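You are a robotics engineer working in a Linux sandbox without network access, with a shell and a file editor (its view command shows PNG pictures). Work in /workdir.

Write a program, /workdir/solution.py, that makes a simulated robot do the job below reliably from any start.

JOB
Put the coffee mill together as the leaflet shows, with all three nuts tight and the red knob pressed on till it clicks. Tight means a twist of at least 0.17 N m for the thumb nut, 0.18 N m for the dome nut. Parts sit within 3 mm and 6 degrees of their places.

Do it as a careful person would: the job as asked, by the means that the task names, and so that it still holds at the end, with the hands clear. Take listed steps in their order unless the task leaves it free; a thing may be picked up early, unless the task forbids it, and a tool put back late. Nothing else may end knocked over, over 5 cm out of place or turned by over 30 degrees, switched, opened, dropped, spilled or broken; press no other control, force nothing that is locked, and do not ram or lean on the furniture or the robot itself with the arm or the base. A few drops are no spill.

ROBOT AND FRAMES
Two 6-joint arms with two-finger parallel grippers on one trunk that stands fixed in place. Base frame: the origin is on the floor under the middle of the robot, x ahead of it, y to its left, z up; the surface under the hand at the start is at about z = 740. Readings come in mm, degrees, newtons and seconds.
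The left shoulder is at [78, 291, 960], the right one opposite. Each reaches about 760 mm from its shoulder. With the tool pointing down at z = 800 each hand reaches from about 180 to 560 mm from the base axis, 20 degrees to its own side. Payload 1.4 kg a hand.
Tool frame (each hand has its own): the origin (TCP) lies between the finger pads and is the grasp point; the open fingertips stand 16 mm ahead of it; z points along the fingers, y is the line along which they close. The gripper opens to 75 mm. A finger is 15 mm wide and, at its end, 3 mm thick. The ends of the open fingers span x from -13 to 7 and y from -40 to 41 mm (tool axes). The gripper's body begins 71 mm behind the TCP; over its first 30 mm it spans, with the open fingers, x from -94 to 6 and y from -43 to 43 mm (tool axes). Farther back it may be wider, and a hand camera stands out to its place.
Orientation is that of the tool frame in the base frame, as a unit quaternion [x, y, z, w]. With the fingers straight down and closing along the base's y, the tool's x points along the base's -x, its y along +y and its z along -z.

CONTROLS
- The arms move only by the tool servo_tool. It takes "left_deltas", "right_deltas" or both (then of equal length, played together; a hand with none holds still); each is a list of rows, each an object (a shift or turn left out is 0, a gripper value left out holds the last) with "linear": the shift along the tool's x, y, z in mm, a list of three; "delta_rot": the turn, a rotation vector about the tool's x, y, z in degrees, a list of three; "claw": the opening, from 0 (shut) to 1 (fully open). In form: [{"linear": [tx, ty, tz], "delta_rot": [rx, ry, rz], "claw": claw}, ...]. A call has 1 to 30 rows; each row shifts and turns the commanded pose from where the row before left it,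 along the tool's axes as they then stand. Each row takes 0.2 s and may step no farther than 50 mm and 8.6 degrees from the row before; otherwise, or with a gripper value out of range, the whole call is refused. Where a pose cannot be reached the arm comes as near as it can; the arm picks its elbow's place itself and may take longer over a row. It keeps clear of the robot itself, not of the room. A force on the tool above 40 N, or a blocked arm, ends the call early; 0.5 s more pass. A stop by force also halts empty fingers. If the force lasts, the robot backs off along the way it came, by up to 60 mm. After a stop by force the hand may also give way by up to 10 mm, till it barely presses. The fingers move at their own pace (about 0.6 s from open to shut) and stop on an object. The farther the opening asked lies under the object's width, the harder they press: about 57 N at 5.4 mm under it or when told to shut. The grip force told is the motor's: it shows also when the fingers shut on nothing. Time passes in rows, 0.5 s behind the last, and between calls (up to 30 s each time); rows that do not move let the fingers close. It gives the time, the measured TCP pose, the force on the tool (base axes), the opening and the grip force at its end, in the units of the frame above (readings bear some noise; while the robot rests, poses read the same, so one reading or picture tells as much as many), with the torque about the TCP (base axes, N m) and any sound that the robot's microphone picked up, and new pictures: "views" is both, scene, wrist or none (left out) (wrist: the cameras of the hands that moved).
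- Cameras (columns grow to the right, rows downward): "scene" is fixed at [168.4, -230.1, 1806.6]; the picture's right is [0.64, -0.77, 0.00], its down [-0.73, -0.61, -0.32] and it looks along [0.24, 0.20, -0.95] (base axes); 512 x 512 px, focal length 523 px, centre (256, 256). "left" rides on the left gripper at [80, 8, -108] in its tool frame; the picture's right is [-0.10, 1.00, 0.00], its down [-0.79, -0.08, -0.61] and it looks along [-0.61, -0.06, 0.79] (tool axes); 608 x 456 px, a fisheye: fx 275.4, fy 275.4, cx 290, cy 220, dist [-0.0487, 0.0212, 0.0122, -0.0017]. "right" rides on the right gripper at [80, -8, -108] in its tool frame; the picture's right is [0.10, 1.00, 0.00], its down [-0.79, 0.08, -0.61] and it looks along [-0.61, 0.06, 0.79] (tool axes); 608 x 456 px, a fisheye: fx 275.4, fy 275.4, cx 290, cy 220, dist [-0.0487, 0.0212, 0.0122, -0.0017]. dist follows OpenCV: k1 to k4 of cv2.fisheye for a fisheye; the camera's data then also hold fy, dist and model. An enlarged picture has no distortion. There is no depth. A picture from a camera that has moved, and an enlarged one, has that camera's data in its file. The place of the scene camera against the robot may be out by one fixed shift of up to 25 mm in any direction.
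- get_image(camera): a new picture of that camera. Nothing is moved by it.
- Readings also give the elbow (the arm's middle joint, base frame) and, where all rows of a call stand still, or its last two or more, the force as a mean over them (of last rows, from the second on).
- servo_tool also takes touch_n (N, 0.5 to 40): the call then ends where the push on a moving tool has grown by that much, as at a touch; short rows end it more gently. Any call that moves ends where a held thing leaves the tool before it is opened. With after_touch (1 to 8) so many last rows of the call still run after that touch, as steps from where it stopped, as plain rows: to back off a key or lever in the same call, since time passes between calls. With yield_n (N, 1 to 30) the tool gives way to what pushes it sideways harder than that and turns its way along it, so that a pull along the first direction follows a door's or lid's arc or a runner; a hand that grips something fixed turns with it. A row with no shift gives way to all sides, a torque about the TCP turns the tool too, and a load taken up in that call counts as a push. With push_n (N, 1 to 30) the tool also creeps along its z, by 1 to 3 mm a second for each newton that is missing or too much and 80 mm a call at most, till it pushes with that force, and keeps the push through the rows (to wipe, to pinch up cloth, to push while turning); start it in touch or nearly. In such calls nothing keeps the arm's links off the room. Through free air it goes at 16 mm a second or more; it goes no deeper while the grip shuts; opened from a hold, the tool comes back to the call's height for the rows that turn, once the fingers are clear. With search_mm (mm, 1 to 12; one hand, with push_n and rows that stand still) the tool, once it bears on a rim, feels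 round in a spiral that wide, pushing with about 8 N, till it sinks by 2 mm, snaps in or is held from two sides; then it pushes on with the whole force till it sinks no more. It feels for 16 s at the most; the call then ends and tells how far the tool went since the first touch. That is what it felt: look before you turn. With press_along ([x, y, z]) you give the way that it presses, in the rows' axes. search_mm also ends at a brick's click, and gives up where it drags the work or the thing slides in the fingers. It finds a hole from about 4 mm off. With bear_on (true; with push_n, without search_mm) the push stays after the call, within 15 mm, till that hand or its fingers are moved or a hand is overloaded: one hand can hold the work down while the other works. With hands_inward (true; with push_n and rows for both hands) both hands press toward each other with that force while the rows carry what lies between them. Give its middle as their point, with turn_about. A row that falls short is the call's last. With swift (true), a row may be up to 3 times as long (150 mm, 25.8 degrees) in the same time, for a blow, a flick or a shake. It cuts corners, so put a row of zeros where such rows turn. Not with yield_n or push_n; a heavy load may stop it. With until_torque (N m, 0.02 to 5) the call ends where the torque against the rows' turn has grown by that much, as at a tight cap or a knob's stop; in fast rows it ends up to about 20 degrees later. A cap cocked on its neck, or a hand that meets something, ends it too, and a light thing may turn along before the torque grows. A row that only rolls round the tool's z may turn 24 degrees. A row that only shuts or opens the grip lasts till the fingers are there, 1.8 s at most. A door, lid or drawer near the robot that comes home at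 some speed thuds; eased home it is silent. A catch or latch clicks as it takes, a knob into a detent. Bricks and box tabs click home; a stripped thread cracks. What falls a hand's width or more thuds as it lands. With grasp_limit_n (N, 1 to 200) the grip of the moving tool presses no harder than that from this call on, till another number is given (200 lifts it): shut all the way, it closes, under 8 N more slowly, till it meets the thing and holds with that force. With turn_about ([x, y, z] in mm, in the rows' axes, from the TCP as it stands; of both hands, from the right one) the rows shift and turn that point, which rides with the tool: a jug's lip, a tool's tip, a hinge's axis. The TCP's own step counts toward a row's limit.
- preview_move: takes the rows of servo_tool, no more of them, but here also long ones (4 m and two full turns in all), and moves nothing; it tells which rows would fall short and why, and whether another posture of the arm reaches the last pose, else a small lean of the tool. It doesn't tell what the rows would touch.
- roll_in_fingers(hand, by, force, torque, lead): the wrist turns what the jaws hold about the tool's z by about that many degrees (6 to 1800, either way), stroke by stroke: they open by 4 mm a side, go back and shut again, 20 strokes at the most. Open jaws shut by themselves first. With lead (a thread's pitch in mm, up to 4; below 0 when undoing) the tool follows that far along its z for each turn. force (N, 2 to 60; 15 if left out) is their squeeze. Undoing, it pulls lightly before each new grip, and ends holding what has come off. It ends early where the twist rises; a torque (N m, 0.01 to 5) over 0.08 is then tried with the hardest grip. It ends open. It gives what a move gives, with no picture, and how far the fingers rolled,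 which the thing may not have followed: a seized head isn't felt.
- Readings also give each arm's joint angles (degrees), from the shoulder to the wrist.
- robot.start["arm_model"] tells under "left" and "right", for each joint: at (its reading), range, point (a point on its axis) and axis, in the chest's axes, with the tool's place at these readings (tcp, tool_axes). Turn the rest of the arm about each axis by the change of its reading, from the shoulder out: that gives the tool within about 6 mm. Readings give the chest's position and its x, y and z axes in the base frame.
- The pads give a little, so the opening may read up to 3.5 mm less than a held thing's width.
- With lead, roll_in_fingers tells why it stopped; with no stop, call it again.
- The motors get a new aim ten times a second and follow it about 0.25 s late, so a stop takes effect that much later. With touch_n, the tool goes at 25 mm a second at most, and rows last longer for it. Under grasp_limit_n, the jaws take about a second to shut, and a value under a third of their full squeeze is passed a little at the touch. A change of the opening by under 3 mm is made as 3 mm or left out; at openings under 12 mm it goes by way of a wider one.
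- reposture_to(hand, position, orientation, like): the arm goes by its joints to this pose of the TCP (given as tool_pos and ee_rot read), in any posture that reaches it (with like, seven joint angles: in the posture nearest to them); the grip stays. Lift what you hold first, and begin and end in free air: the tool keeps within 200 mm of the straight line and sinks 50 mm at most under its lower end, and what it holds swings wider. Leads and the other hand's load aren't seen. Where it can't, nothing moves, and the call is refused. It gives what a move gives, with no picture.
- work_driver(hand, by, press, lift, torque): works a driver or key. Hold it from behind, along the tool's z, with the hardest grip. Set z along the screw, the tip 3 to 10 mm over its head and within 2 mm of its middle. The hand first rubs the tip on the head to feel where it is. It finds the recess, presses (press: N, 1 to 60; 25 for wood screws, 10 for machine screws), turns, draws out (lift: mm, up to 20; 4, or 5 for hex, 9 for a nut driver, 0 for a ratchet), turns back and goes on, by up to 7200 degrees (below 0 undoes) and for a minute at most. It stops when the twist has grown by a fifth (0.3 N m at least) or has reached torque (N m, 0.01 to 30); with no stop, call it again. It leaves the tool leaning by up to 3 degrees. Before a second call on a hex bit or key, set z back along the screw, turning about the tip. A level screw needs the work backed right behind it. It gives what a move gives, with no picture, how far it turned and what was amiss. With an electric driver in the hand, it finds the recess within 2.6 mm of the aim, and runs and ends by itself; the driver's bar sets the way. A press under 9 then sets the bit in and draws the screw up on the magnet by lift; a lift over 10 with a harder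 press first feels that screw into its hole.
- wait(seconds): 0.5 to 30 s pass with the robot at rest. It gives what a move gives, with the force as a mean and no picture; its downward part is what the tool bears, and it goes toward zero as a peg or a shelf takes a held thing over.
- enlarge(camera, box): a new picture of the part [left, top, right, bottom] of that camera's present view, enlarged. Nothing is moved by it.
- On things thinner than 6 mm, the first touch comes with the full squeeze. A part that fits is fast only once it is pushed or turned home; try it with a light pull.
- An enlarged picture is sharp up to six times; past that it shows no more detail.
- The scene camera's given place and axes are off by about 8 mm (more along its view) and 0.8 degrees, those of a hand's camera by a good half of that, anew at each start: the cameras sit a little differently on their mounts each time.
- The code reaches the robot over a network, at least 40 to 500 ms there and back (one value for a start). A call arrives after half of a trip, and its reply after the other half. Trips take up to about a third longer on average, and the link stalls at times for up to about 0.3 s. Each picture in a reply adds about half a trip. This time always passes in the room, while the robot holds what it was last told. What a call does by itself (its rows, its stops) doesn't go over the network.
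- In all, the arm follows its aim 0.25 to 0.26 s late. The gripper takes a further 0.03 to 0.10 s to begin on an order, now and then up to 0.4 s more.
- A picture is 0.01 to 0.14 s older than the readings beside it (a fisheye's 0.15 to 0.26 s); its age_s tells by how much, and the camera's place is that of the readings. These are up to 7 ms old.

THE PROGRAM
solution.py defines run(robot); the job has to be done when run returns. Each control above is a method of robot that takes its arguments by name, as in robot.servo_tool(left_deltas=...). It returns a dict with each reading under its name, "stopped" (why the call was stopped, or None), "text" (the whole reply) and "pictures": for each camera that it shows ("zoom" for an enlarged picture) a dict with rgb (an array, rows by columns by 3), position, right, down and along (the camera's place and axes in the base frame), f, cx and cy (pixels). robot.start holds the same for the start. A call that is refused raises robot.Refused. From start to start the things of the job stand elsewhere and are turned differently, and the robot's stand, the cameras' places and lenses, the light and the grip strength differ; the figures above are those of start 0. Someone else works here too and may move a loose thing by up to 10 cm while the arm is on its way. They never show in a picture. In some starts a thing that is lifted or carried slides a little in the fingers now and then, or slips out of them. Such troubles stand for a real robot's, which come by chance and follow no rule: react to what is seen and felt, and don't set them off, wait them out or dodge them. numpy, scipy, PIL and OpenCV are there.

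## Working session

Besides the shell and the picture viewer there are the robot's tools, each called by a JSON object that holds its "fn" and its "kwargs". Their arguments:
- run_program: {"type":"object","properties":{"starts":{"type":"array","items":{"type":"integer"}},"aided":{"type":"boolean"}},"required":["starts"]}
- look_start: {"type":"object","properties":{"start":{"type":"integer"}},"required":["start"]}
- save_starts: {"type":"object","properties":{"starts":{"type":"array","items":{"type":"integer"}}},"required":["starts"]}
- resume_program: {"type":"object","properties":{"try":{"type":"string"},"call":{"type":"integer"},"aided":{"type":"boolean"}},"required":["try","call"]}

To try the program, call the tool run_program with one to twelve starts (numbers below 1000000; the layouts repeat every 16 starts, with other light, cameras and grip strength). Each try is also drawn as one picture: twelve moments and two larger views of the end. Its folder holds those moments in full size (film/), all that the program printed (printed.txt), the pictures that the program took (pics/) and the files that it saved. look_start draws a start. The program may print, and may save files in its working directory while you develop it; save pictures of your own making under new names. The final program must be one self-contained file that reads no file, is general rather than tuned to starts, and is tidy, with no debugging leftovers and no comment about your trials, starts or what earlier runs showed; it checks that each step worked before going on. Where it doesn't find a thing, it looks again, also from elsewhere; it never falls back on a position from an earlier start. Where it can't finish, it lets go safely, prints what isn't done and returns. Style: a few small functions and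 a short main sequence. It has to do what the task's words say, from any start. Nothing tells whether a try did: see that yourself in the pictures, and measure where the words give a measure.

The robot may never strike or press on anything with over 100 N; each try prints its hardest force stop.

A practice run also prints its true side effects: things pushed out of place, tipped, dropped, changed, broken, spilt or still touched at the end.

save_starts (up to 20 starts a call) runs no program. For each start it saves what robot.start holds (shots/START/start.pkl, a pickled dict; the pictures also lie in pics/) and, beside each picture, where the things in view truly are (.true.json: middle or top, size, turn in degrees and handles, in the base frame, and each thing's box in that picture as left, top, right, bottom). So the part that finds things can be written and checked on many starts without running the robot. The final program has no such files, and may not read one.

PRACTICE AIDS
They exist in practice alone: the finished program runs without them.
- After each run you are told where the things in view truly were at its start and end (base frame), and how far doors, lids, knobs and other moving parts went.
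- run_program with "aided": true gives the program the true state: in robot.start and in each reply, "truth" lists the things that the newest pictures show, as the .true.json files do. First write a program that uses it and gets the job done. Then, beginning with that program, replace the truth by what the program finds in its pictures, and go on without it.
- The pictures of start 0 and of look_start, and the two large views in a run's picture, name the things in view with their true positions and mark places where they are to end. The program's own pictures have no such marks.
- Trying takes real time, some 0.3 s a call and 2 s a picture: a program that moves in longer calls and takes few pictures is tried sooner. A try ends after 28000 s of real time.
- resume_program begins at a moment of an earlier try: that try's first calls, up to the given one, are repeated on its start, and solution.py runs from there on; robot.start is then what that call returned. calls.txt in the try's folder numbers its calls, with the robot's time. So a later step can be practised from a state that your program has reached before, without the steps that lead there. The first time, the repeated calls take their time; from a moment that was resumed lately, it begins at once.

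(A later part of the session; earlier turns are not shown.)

```bash
cd /workdir/dev; ps aux | grep mock | head; echo; cat mock0.txt; echo; cat mock1.txt
```

```text
agent    12098  0.0  0.0   4320  2676 ?        S    22:18   0:00 grep mock

0 STAND[481  15]-86=['crank', 'thumb nut'] carry:crank/r0>0@[ 403 -146] carry:thumb nut/l0>0@[370 287] drawe/l0 push/l8^-61 STAND[281 -45]-86[] skim/l8x1 STAND[282 -45]-86=[] spind/r16 ring /l24 hoppe/l16 thumb/r0 <100> carry:thumb nut/l0>0@[257 103] thumb/r0 <95> bush/r0 lid/l8 colla/r0 crank/r0 hold0.37 crank-156 fork6^3 crank-62 fork6^2 dome /r0 fork86^-70 <230> crank-173 fork15^15 carry:knob/r8>8@[ 293 -196] carry:knob/r24>54@[ 308 -192] knob/r0 | sim 1011 cpu 140
1 STAND[319  75]-21[] skim/l0x1 STAND[319  75]-21=[] drawe/l0 push/l4^-90 STAND[319  75]-21=[] spind/l16 ring /l16 hoppe/l8 carry:thumb nut/r0>0@[258 -60] thumb/l0 <75> thumb/l0 <115> bush/r16 lid/l0 colla/r16 crank/r16 hold0.76 dome /l0 fork86^55 <230> crank75 fork14^-11 knob/l48 | sim 816 cpu 83
2 STAND[454  24]-83=['crank'] carry:crank/r0>0@[ 298 -180] drawe/l8 push/l8^-61 STAND[294  44]-95[] skim/l8x1 STAND[295  44]-95=[] spind/l0 ring /l16 hoppe/l8 carry:thumb nut/l32>32@[432 155] thumb/l0 <120> thumb/r0 <110> bush/l0 lid/l0 colla/r8 crank/r0 hold0.47 crank-36 fork14^-2 carry:dome nut/l8>8@[312 190] dome /l0 fork86^52 <235> crank-8 fork6^5 carry:knob/r0>0@[ 265 -108] carry:knob/r24>54@[ 265 -108] knob/r0 | sim 950 cpu 123

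8 STAND[270 -67]170['thumb nut'] carry:thumb nut/r0>0@[ 325 -245] skim/r0x1 STAND[271 -68]170=[] drawe/l0 push/l8^-119 STAND[271 -68]170=[] spind/r0 ring /l24 hoppe/l16 carry:thumb nut/r0>0@[260  82] thumb/l0 <50> thumb/r0 <110> bush/r0 lid/l16 colla/r32 crank/r0 hold0.53 crank24 fork6^-6 dome /r0 fork86^-61 <235> crank81 fork6^-5 carry:knob/r24>54@[ 320 -228] route2!0.00 knob/r0 | sim 912 cpu 112
9 STAND[469   9]-80['collar'] carry:collar/r0>0@[ 428 -175] skim/l8x1 STAND[470  10]-80=[] drawe/l0 push/l8^-61 STAND[290  30]-92['spindle', 'knob'] carry:knob/l0>0@[ 290 -142] carry:spindle/l0>0@[338 178] skim/l8x1 STAND[290  30]-92=['knob'] carry:knob/l0>0@[ 290 -142] spind/l0 ring /l24 hoppe/l8 carry:thumb nut/r24>24@[425 142] thumb/l0 <120> thumb/r0 <105> bush/r8 lid/l24 colla/r8 crank/l8 hold0.50 crank-48 fork14^-1 carry:dome nut/r32>32@[303 177] dome /l0 fork86^62 <235> fork6^5 carry:knob/l0>0@[ 270 -121] route2!0.00 carry:knob/r24>54@[ 270 -120] knob/r0 | sim 1085 cpu 174
```

```bash
cd /workdir; wc -l src/*.py; cat dev/build.py; cat dev/dev.py; cat solution.py | head
```

```text
   162 src/a_geometry.py
   290 src/b_vision.py
    99 src/c_parts.py
   219 src/d_arm.py
    60 src/e_calibration.py
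   181 src/f_world.py
    74 src/g_survey.py
   211 src/h_finding.py
   345 src/i_handling.py
   213 src/j_fitting.py
   186 src/k_screwing.py
   190 src/l_case.py
   183 src/m_crank.py
   134 src/z_main.py
  2547 total
import glob,sys,re
src='\n\n'.join(open(f).read().rstrip('\n')+'\n' for f in sorted(glob.glob('/workdir/src/*.py')))
open('/workdir/dev/mill.py','w').write(src+'\n\ndef log(*a): pass\n')
if len(sys.argv)>1: open('/workdir/solution.py','w').write(re.sub(r'(?m)^ *log\(.*\n','',src))
"""development harness: counts calls, logs views, saves states"""
import sys,os,pickle,time,subprocess
os.environ['OMP_NUM_THREADS']=os.environ['OPENBLAS_NUM_THREADS']='1'
sys.path.insert(0,'/workdir/dev')
if 'runs' not in os.getcwd(): subprocess.run([sys.executable,'/workdir/dev/build.py'])
import mill
from mill import *
cv2.setNumThreads(1)
np.set_printoptions(precision=2,suppress=True,linewidth=220)
class Proxy:
    def __init__(s,robot): s.robot=robot; s.start=robot.start; s.n=0; s.Refused=robot.Refused; s.truth={}; s.see(robot.start)
    def see(s,r):
        for t in r.get('truth') or []: s.truth.setdefault(t['name'],{})[0 if t['name']!='thumb nut' else tuple(t['centre'])]=t
    def __getattr__(s,k):
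        if k.startswith('__') or k=='robot': raise AttributeError(k)
        def f(**kw):
            r=getattr(s.robot,k)(**kw); s.n+=1; s.see(r); s.last=r; return r
        return f
    def __getstate__(s): return dict(n=s.n,truth=s.truth,start=None)
    def __setstate__(s,d): s.__dict__.update(d)
def _vstate(s):
    d=dict(s.__dict__); d['rgb']=cv2.imencode('.png',d['rgb'])[1]; d.pop('vivid'); d['grains']={}; d['copies']={}; return d
def _vset(s,d):
    View.__init__(s,dict(rgb=cv2.imdecode(d.pop('rgb'),1),f=0,cx=0,cy=0),None); s.__dict__.update(d)
View.__getstate__=_vstate; View.__setstate__=_vset
def save(name,obj): pickle.dump(obj,open(name+'.pkl','wb'))
def load(path): return pickle.load(open(path,'rb'))
def draw(v,shape,T,others=(),im=None):
    if im is None: im=(255*(v.rgb[:,:,::-1]/255.)**.7).astype(np.uint8).copy()
    P,u,n=v.edges(shape,T,others)
    if len(u):
        e,w=v.match(u,n,2)
        for p,ee,ww in zip(u,e,w): cv2.circle(im,tuple((p*16).astype(int)),12,(0,255,0) if abs(ee)<1.5 and ww>.3 else(255,0,255),-1,cv2.LINE_AA,4)
    return im
def plain(v): return (255*(v.rgb[::-1,::-1,::-1]/255.)**.7).astype(np.uint8).copy()
NAMES={'case':'mill case','drawer':'grounds drawer','spindle':'burr spindle','ring burr':'ring burr','hopper':'copper hopper','bush':'bearing bush','lid':'hopper lid','collar':'notched collar','crank':'mill crank','thumb nut':'thumb nut','dome nut':'dome nut','knob':'crank knob'}
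def true_pose(name,t): return on_mat(*t['centre'][:2],t['yaw'])@shift(*{'drawer':(0,-39),'crank':(-41,0)}.get(name,(0,0)))
def _tstate(s):
    d=dict(s.__dict__)
    if s.kind in SHAPES: d['shape']=None
    return d
def _tset(s,d):
    s.__dict__.update(dict(seat=None,astray=False)|d)
    if s.shape is None: s.shape=SHAPES[s.kind]
Thing.__getstate__=_tstate; Thing.__setstate__=_tset
MISHAPS=[]; ROBOT=[None]; COUNT=[0]
def _log(tag,*a):
    n=ROBOT[0].n if ROBOT[0] else 0
    if tag=='joints':
        r=a[0].reply; sd=a[0].side
        if ROBOT[0]: open('joints.txt','a').write(' '.join('%.3f'%x for x in [n,r.get('clock',0),SIDES[sd],*a[0].joints,*a[0].order,*r[sd+'_contact_force'],*r[sd+'_ft_torque'],a[0].width])+'\n')
    elif tag=='done':
        if ROBOT[0]: mark(str(sum(t.fitted for t in a[1].things)),a[1]); print('== done',a[0],'clock',ROBOT[0].last.get('clock'))
    elif tag=='mishap':
        tb=traceback.extract_tb(a[0].__traceback__); say(f'[{n}] !!',a[0],'<'+' '.join(f.name for f in tb[2:])+'>')
        if not isinstance(a[0],Failed): print(traceback.format_exc())
        MISHAPS.append(1)
        if len(MISHAPS)>8 or time.process_time()>750: raise RuntimeError('capped')
    elif len(a)>1 and isinstance(a[1],View):
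        part,v,T,found,others=a[:5]; COUNT[0]+=1
        d=untwist(inv(part.pose@frame(part.shape.middle()))@T@frame(part.shape.middle()))
        print(f'[{n}] {tag} {part.kind} #{COUNT[0]} found {found:.2f} moved {np.round(d,1)} at {np.round(T[:3,3],1)} lean {lean(T):.1f}',*a[5:])
        if ROBOT[0]:
            os.makedirs('v',exist_ok=True); cv2.imwrite(f'v/{COUNT[0]:03d}.jpg',draw(v,part.shape,T,others)[::-1,::-1])
    else: print(f'[{n}] {tag}',*[np.round(x,2) if isinstance(x,(float,np.ndarray)) else x for x in a])
mill.log=log=_log
def begin(robot,state=None):
    """returns proxy and bench; state: path of a checkpoint"""
    robot=Proxy(robot); ROBOT[0]=robot; sys.stdout=open('log.txt','a',buffering=1)
    if state is None: return robot,None
    robot.n,b=load('/workdir/runs/'+state+'.pkl')
    for a in b.arms: a.robot=robot; a.__dict__.update(dict(haven=None,bound_for=None,shunned=[],clicks=0)|a.__dict__); a.reply=robot.start
    b.__dict__.setdefault('last_seen',b.case.middle()); b.mishaps=0
    for t in b.named('trunk'): t.shape=TRUNK
    return robot,b
def mark(name,b): save(name,(ROBOT[0].n,b)); print('== checkpoint',name,ROBOT[0].n)
def peek(name,arm,place=None,radius=0):
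    v=arm.look(place,radius); os.makedirs('v',exist_ok=True); cv2.imwrite(f'v/{name}.jpg',plain(v)); return v
def _astate(s):
    d=dict(s.__dict__); d['reply']=None; d['lens']={k:(v if k!='rgb' else np.zeros((456,608,3),np.uint8)[:456]) for k,v in d['lens'].items()}; return d
Arm.__getstate__=_astate
import traceback
def attempt(f,*a,**k):
    try: f(*a,**k); return True
    except Exception as e: print('!!',traceback.format_exc()); say('!!',ROBOT[0].n,repr(e)); return False
def brief(r,side): return {k:v for k,v in r.items() if k not in('text','pictures','truth') and not k.startswith(('chest','left' if side=='right' else 'right')) and 'elbow' not in k}
START=int(os.getcwd().split('start')[-1]) if 'start' in os.getcwd() else -1
def say(*a): print(*a); print(*a,file=sys.__stdout__)

def full(robot):
    robot,_=begin(robot); _s=mill.survey; first=[1]
    def survey(b,*a):
        _s(b,*a)
        if first: first.pop(); mark('0',b); missing(b) and say('missing',missing(b))
    mill.survey=survey
    _note=Arm.note
    def note(s,r):
        _note(s,r)
        if r.get('heard'): print(f'[{robot.n}] SOUND',r['heard'])
    Arm.note=note
    attempt(mill.run,robot); say(open('log.txt').read().strip().split('\n')[-1][:100] if 0 else [l for l in open('log.txt') if l.startswith(('Stopped','The mill'))],'cpu',round(time.process_time()))
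import sys; sys.path.insert(0,'/workdir/dev')
from dev import *
def run(robot): full(robot)
```

```bash
cd /workdir/src; cat a_geometry.py b_vision.py
```

```text
"""Puts the coffee mill together in the order of its leaflet.

Parts are found by fitting their outlines to the hand cameras' pictures. Sightings of the case
calibrate the arms, and every step is looked at before the next one begins. Units: mm, degrees, N.
"""
from contextlib import suppress
from functools import cache
from itertools import islice, product

import cv2
import numpy as np
from scipy.spatial import ConvexHull
from scipy.spatial.transform import Rotation

MAT = 740.0
inv, norm = np.linalg.inv, np.linalg.norm


class Failed(Exception):
    """A step did not work."""


class Slipped(Failed):
    """What the fingers held has left them."""


# ---------------------------------------------------------------- geometry

def unit(v):
    return v / (norm(v, axis=-1, keepdims=True) + 1e-12)


def frame(place=(0, 0, 0), turn=(0, 0, 0)):
    """A pose from a position and a rotation vector."""
    pose = np.eye(4)
    pose[:3, :3] = cv2.Rodrigues(np.radians(np.array(turn, float)))[0]
    pose[:3, 3] = place
    return pose


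def shift(x=0, y=0, z=0):
    return frame((x, y, z))


def turn(x=0, y=0, z=0):
    return frame(turn=(x, y, z))


def twist(six):
    return frame(six[:3], six[3:])


def untwist(pose):
    return np.r_[pose[:3, 3], Rotation.from_matrix(pose[:3, :3]).as_rotvec(degrees=True)]


def apply(pose, points):
    return np.asarray(points, float) @ pose[:3, :3].T + pose[:3, 3]


def between(a, b, share):
    step = untwist(inv(a) @ b)
    return a @ twist(step * share)


def wrap(angle, period=360):
    return (angle + period / 2) % period - period / 2


def heading(vector):
    return np.degrees(np.arctan2(vector[1], vector[0]))


def lean(pose):
    """The angle between a pose's z and the vertical."""
    return np.degrees(np.arccos(np.clip(pose[2, 2], -1, 1)))


def above(pose, height):
    return shift(z=height) @ pose


def about(place, rotation):
    """A turn about a place."""
    return frame(place, rotation) @ frame(-np.asarray(place))


def on_mat(x, y, yaw=0):
    return frame((x, y, MAT), (0, 0, yaw))


def pointing(place, yaw, tilt):
    """A tool pose, fingers down but leaning by tilt toward the heading yaw."""
    return frame(place, (0, 0, yaw)) @ turn(y=180 - tilt)


def slopes(function, at, step=1e-3):
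    """The Jacobian of a function by differences."""
    value = function(at)
    return np.stack([(function(at + step * d) - value) / step for d in np.eye(len(at))], -1)


# ---------------------------------------------------------------- kinematics

SIDES = {"left": 1, "right": -1}
RANGES = np.array([[-80, 80], [-88, 118], [20, 175], [-88, 88], [-82, 82], [-118, 118]], float)
AXES = (2, 1, 1, 1, 0, 2)
LINKS = ([0, 0, 0], [20, 0, 0], [0, 0, 264], [245, 0, 60], [0, 0, -74], [0, 0, 0])
ZEROS = (0, 0, -90, -90, 0, 0)
FLANGE = frame((-44, 0, -166.3), (0, 180, 0))
MASSES = ((1, [0, 0, 132], 1.2), (2, [120, 0, 50], 1.0), (3, [20, 0, -40], 0.45), (4, [0, 0, -10], 0.4),
          (5, [0, 0, -70], 0.7))


def shoulder(side):
    return np.array([60.0, 300.0 * SIDES[side], 960.0])


def chain(side, joints):
    """The frames of the six joints and of the tool."""
    frames = [frame(shoulder(side))]
    for link, axis, zero, angle in zip(LINKS, AXES, ZEROS, joints):
        frames.append(frames[-1] @ frame(link, np.eye(3)[axis] * (angle + zero)))
    return np.array(frames[1:] + [frames[-1] @ FLANGE])


def forward(side, joints):
    return chain(side, joints)[-1]


def inverse(side, pose):
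    """The joint angles for a tool pose; not-a-number where it is too far."""
    wrist = pose @ inv(FLANGE)
    swing = heading(wrist[:3, 3] - shoulder(side))
    wrist = turn(z=-swing) @ frame(-shoulder(side)) @ wrist
    pitch, bend, roll = Rotation.from_matrix(wrist[:3, :3]).as_euler("YXZ", degrees=True)
    x, _, z = wrist[:3, 3] - apply(turn(y=pitch), LINKS[4]) - LINKS[1]
    upper, fore = norm(LINKS[2]), norm(LINKS[3])
    cosine = (x * x + z * z - upper ** 2 - fore ** 2) / (2 * upper * fore)
    if abs(cosine) > 1:
        return np.full(6, np.nan)
    knee = np.arccos(cosine)
    lift = heading([z, x]) - heading([upper + fore * cosine, fore * np.sin(knee)])
    elbow = np.degrees(knee) + heading(LINKS[3][::2])
    return np.array([swing, lift, elbow, pitch + 180 - lift - elbow, bend, roll])


def leeway(joints):
    """How far the joints are from their limits."""
    return np.nan_to_num(np.minimum(joints - RANGES[:, 0], RANGES[:, 1] - joints).min(), nan=-99)


def torques(frames, place, force, moment=(0, 0, 0)):
    """The joint torques (N m) of a force at a place and a moment."""
    axes = frames[np.arange(6), :3, AXES]
    return ((np.cross(place - frames[:6, :3, 3], force) / 1000 + moment) * axes).sum(1)


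def own_weight(side, joints):
    frames = chain(side, joints)
    return sum(torques(frames, apply(frames[link], at), [0, 0, -9.81 * mass]) * (np.arange(6) <= link)
               for link, at, mass in MASSES)
# ---------------------------------------------------------------- shapes and pictures

class Shape:
    """A body as convex solids, with the edges that show on it and points on its skin."""

    def __init__(self, step=1.5, rough=0):
        """step: the spacing of its edge points; rough: how far the true edges stray from them."""
        self.step, self.rough, self.solids, self.cones, self.rims = step, rough, [], [], []
        self.points, self.ways, self.skin = np.zeros((3, 0, 3))

    def solid(self, corners):
        corners = np.array(corners, float)
        hull = ConvexHull(corners)
        self.solids.append(np.unique(hull.equations.round(5), axis=0))
        shares = np.array([(i, j, 12 - i - j) for i in range(13) for j in range(13 - i)]) / 12
        skin = np.vstack([corners, (shares @ corners[hull.simplices]).reshape(-1, 3)])
        self.skin = np.r_[self.skin, skin[np.unique(np.round(skin / 7), axis=0, return_index=True)[1]]]
        return self

    def edge(self, points, ways):
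        self.points, self.ways = np.r_[self.points, points], np.r_[self.ways, ways]
        return self

    def marks(self, length):
        count = int(length / self.step) + 1
        return (np.arange(count)[:, None] + 0.5) / count

    def line(self, *corners):
        for a, b in zip(np.array(corners[:-1], float), np.array(corners[1:], float)):
            shares = self.marks(norm(b - a))
            self.edge(a + shares * (b - a), 0 * shares + unit(b - a))
        return self

    def ring(self, radius, z, x=0, arc=(0, 360)):
        first, span = np.radians([arc[0], arc[1] - arc[0]])
        a = first + span * self.marks(max(radius, 2 * self.step) * span)
        return self.edge(np.c_[x + radius * np.cos(a), radius * np.sin(a), z + 0 * a],
                         np.c_[-np.sin(a), np.cos(a), 0 * a])

    def square(self, xs, ys, z):
        return self.line(*[(xs[i], ys[j], z) for i, j in ((0, 0), (1, 0), (1, 1), (0, 1), (0, 0))])

    def block(self, xs, ys, zs):
        return self.solid([(x, y, z) for x in xs for y in ys for z in zs])

    def box(self, xs, ys, zs):
        for x, y in ((x, y) for x in xs for y in ys):
            self.line((x, y, zs[0]), (x, y, zs[1]))
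        return self.block(xs, ys, zs).square(xs, ys, zs[0]).square(xs, ys, zs[1])

    def turned(self, *profile, x=0, outline=True):
        """A round solid from (radius, z) pairs."""
        for (r0, z0), (r1, z1) in zip(profile, profile[1:] if outline else ()):
            self.cones.append((np.array([x, 0., z0]), np.array([x, 0., z1]), r0, r1))
        return self.solid([(x + r * np.cos(a), r * np.sin(a), z)
                           for r, z in profile for a in np.radians(range(0, 360, 15))])

    def rounded(self, *profile):
        """A smooth round solid, of which only the silhouette shows."""
        normals = np.r_[[(0, -1)], unit(np.diff(profile, axis=0)) @ [[0, -1], [1, 0]], [(0, 1)]]
        self.rims += [(Shape(self.step).ring(*corner), *pair) for corner, *pair in zip(profile, normals, normals[1:])]
        return self.turned(*profile)

    def add(self, other, pose=np.eye(4)):
        self.solids += other.placed(pose)
        self.cones += [(apply(pose, a), apply(pose, b), *radii) for a, b, *radii in other.cones]
        self.skin = np.r_[self.skin, apply(pose, other.skin)]
        return self.edge(apply(pose, other.points), other.ways @ pose[:3, :3].T)

    def placed(self, pose):
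        back = inv(pose)
        return [planes @ back for planes in self.solids]

    def middle(self):
        return (self.skin.min(0) + self.skin.max(0)) / 2

    def radius(self):
        return norm(self.skin - self.middle(), axis=1).max()

    def outline(self, eye):
        """The edges and the silhouette lines of the round solids, as seen from eye."""
        points, ways = [self.points], [self.ways]
        for a, b, r0, r1 in self.cones:
            axis, shares = unit(b - a), self.marks(norm(b - a))
            height = (eye - a) @ axis
            out = eye - a - height * axis
            cosine = (r0 + (r1 - r0) * height / norm(b - a)) / norm(out)
            for sine in np.sqrt(1 - cosine ** 2) * np.array([1, -1]) if abs(cosine) < 1 else ():
                side = cosine * unit(out) + sine * np.cross(axis, unit(out))
                low, high = a + r0 * side, b + r1 * side
                points.append(low + shares * (high - low))
                ways.append(0 * shares + unit(high - low))
        for rim, below, above in self.rims:
            sights = eye - rim.points
            sights = np.c_[(sights[:, :2] * unit(rim.points[:, :2])).sum(1), sights[:, 2]]
            grazed = (sights @ below) * (sights @ above) < 0
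            points.append(rim.points[grazed])
            ways.append(rim.ways[grazed])
        return np.vstack(points), np.vstack(ways)


def hidden(points, eye, solids):
    """Which points lie behind one of the solids."""
    behind = np.zeros(len(points), bool)
    for planes in solids:
        rate = (eye - points) @ planes[:, :3].T
        share = (-0.06 - points @ planes[:, :3].T - planes[:, 3]) / np.where(abs(rate) < 1e-9, 1e-9, rate)
        behind |= np.where(rate < 0, share, 0).max(1).clip(0) < np.where(rate >= 0, share, 1).min(1)
    return behind


def gap(points, solids):
    """Roughly the least distance from the points to the solids; below 0 inside."""
    return min([(points @ planes[:, :3].T + planes[:, 3]).max(1).min(initial=999) for planes in solids] + [999])


def tint(vivid):
    """The logarithms of green over red and of green over blue."""
    return (vivid[..., 1:2] - vivid[..., ::2]) / 2.8


class View:
    """A picture with its camera's pose and the solids that stand in its way."""

    def __init__(self, picture, camera, screens=()):
        self.rgb, self.camera, self.screens = picture["rgb"], camera, list(screens)
        self.f, self.dist = picture["f"], picture.get("dist")
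        self.centre = np.array([picture["cx"], picture["cy"]]) - 0.5
        image = cv2.GaussianBlur(np.log(self.rgb.astype(np.float32) + 20), (0, 0), 1.0)
        self.vivid, self.grains, self.copies = cv2.transform(image, 2.8 * np.eye(3) - 2 / 3), {}, {}
        self.noise = np.median(norm(self.vivid[2::4] - self.vivid[:-2:4], axis=2)) / 2

    def shrunk(self, factor):
        """The same view with fewer pixels."""
        if factor > 1 and factor not in self.copies:
            rgb = cv2.resize(self.rgb, None, fx=1 / factor, fy=1 / factor, interpolation=cv2.INTER_AREA)
            cx, cy = (self.centre + 0.5) / factor
            picture = {"rgb": rgb, "f": self.f / factor, "cx": cx, "cy": cy, "dist": self.dist}
            self.copies[factor] = View(picture, self.camera, self.screens)
        return self.copies.get(factor, self)

    def bend(self, angle):
        return 1 + angle ** 2 * np.polyval(self.dist[::-1], angle ** 2)

    def project(self, points):
        local = apply(inv(self.camera), points)
        if self.dist is None:
            return local[..., :2] / local[..., 2:].clip(1e-3) * self.f + self.centre
        angle = np.arctan2(norm(local[..., :2], axis=-1, keepdims=True), local[..., 2:])
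        return unit(local[..., :2]) * angle * self.bend(angle) * self.f + self.centre

    def ray(self, pixels):
        flat = (np.asarray(pixels, float) - self.centre) / self.f
        size = norm(flat, axis=-1, keepdims=True)
        angle = np.arctan(size)
        for _ in range(0 if self.dist is None else 8):
            angle = size / self.bend(angle)
        return np.concatenate([unit(flat) * np.sin(angle), np.cos(angle)], -1) @ self.camera[:3, :3].T

    def inside(self, pixels, border=4):
        return ((pixels > border) & (pixels < np.array(self.rgb.shape[1::-1]) - border - 1)).all(-1)

    def tints(self, points):
        """The tints at those of the points that are in the picture."""
        pixels = self.project(points)
        return tint(self.vivid[tuple(pixels[self.inside(pixels)].round().astype(int).T[::-1])])

    def edges(self, shape, pose, others=()):
        """The visible edge points of a shape, their pixels and their normals in the picture."""
        eye = self.camera[:3, 3]
        points, ways = shape.outline(apply(inv(pose), eye))
        places = apply(pose, points)
        pixels = self.project(places)
        runs = self.project(apply(pose, points + 0.1 * ways)) - pixels
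        keep = np.flatnonzero(self.inside(pixels) & (norm(runs, axis=1) * norm(places - eye, axis=1) > 0.02 * self.f))
        keep = keep[~hidden(places[keep], eye, [*shape.placed(pose), *others, *self.screens])]
        return points[keep], pixels[keep], unit(runs[keep]) @ [[0, 1], [-1, 0]]

    def match(self, pixels, normals, width):
        """How far along each normal the picture's nearest edge lies, and how clear it is."""
        reach = int(2 * width) + 3
        steps, profile = np.arange(-reach, reach + 1), 0
        for aside in (-2, 0, 2):
            spots = (pixels + aside * normals @ [[0, 1], [-1, 0]])[:, None] + steps[:, None] * normals[:, None]
            profile = profile + cv2.remap(self.vivid, spots.astype(np.float32), None, cv2.INTER_CUBIC,
                                          borderMode=cv2.BORDER_REPLICATE) / 3
        slope = norm(profile[:, 2:] - profile[:, :-2], axis=2) / 2
        a, b, c, steps = slope[:, :-2], slope[:, 1:-1], slope[:, 2:], steps[2:-2]
        peaks = (b >= a) & (b > c)
        nearest = (peaks * (b - self.noise).clip(1e-4, 0.12) ** 0.8 * np.exp(-0.5 * (steps / width) ** 2)).argmax(1)
        a, b, c, peak = (table[np.arange(len(nearest)), nearest] for table in (a, b, c, peaks))
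        clear = peak * ((b - 1.4 * self.noise) / 0.03).clip(0, 1)
        return steps[nearest] + peak * 0.5 * (a - c) / np.minimum(a - 2 * b + c, -1e-6), clear

    def grain(self, scale):
        """The directions of the picture's edges at a coarser scale, as doubled angles."""
        if scale not in self.grains:
            small = cv2.resize(self.vivid, None, fx=1 / scale, fy=1 / scale, interpolation=cv2.INTER_AREA)
            gx, gy = cv2.Sobel(small, -1, 1, 0) / 8, cv2.Sobel(small, -1, 0, 1) / 8
            xx, yy, xy = (gx * gx).sum(2), (gy * gy).sum(2), (gx * gy).sum(2)
            self.grains[scale] = cv2.GaussianBlur(np.dstack([xx - yy, 2 * xy]) / (xx + yy + 3e-3)[..., None], (0, 0), 0.8)
        return self.grains[scale]

    def detail(self, place):
        """Pixels per mm at a place."""
        return self.f / norm(place - self.camera[:3, 3])

    def sweep(self, shape, pose, reach, slack=1.0, others=()):
        """Slides the outline over the picture by up to reach mm; gives the best score and pose."""
        middle = apply(pose, shape.middle())
        sight = middle - self.camera[:3, 3]
        _, pixels, normals = self.edges(shape, pose, others)
        scale = max(1, round(slack * self.detail(middle)))
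        cells = int(reach * self.detail(middle) / scale) + 1
        size = 2 * cells + 1
        grain, votes = np.pad(self.grain(scale), ((cells, cells + 1),) * 2 + ((0, 0),)), np.zeros((size, size))
        for (x, y), (nx, ny) in zip(((pixels + 0.5) / scale).astype(int), normals.astype(np.float32)):
            votes += grain[y:y + size, x:x + size] @ np.array([nx * nx - ny * ny, 2 * nx * ny])
        slide = (np.array(np.unravel_index(votes.argmax(), votes.shape))[::-1] - cells) * scale
        moved = frame(self.ray(self.project(middle) + slide) * norm(sight) - sight) @ pose
        return votes.max() / max(len(pixels), 30), moved


def within(shifts, turns, axes=np.eye(4)):
    """The information matrix of a pose that is known to so many mm and degrees along these axes."""
    both = np.kron(np.eye(2), axes[:3, :3])
    return both @ np.diag(np.r_[np.ones(3) * shifts, np.ones(3) * turns] ** -2.0) @ both.T


def hinged(shape, pivot, holds):
    """The information matrix about a shape's middle, from one about a pivot."""
    away = frame(pivot - shape.middle())
    rates = slopes(lambda x: untwist(inv(away) @ twist(x) @ away), np.zeros(6))
    return rates.T @ holds @ rates


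def fit(views, shape, pose, holds, slack=1.0, others=()):
    """Draws a shape's edges onto those of the pictures.

    holds: how well the pose is known before, about the shape's middle and in its axes.
    slack: by how many mm the edges may be off at first.
    Gives the pose, the share of edges that were found and the information matrix.
    """
    middle, prior = frame(shape.middle()), pose
    views = [view.shrunk(round(2 * shape.rough * view.detail(pose[:3, 3])) / 2) for view in views]
    widest = np.clip(1.3 * slack * views[0].detail(apply(pose, shape.middle())), 2, 20)
    for width in [*np.geomspace(widest, 1.5, int(np.log(widest) * 2.5) + 1), 1.5]:
        rows, misses, weights = [], [], []
        for view in views:
            points, pixels, normals = view.edges(shape, pose, others)
            if len(points):
                miss, weight = view.match(pixels, normals, width)
                points = points - middle[:3, 3]
                rows.append(slopes(lambda x: (view.project(apply(pose @ middle @ twist(x), points)) * normals).sum(1),
                                   np.zeros(6), 0.01))
                misses.append(miss)
                weights.append(weight)
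        if not rows:
            return pose, 0.0, holds
        rows, miss, weight = np.vstack(rows), np.concatenate(misses), np.concatenate(weights)
        away, step = untwist(inv(prior @ middle) @ pose @ middle), np.zeros(6)
        for _ in range(6):
            trust = weight / (1 + ((miss - rows @ step) / (0.5 * width)) ** 2) ** 2 / (4 + width ** 2)
            information = rows.T @ (rows * trust[:, None]) + holds
            step = np.linalg.solve(information, rows.T @ (trust * miss) - holds @ away)
        pose = pose @ middle @ twist(step) @ inv(middle)
    found = weight * np.exp(-0.5 * ((miss - rows @ step) / 1.5) ** 2)
    return pose, found.sum() / max(len(found), 15), information


def best(fits):
    """The pose of the fit that found the most edges, and their share."""
    return max(fits, key=lambda fitted: fitted[1])[:2]


def likeliest(view, shape, guesses, count, others, slack=1.5):
    """The guesses whose outlines lie best on the picture as they are."""
    return sorted(guesses, key=lambda guess: -view.sweep(shape, guess, 0, slack, others)[0])[:count]


def seek(view, shape, guesses, reach, holds, others=(), tries=1, slack=1.0):
    """Sweeps each guess over the picture and fits the most promising ones."""
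    swept = sorted((view.sweep(shape, guess, reach, slack, others) for guess in guesses), key=lambda s: -s[0])
    return best(fit([view], shape, pose, holds, 1.5 * slack, others) for _, pose in swept[:tries])


def refit(view, shape, pose, holds, reach, others):
    """Fits a shape near where it should be; gives its pose and the share of its edges that were found."""
    guesses = [view.sweep(shape, pose, reach, 0.8, others)[1], pose]
    return best(fit([view], shape, guess, holds, 1.2, others) for guess in guesses)
```

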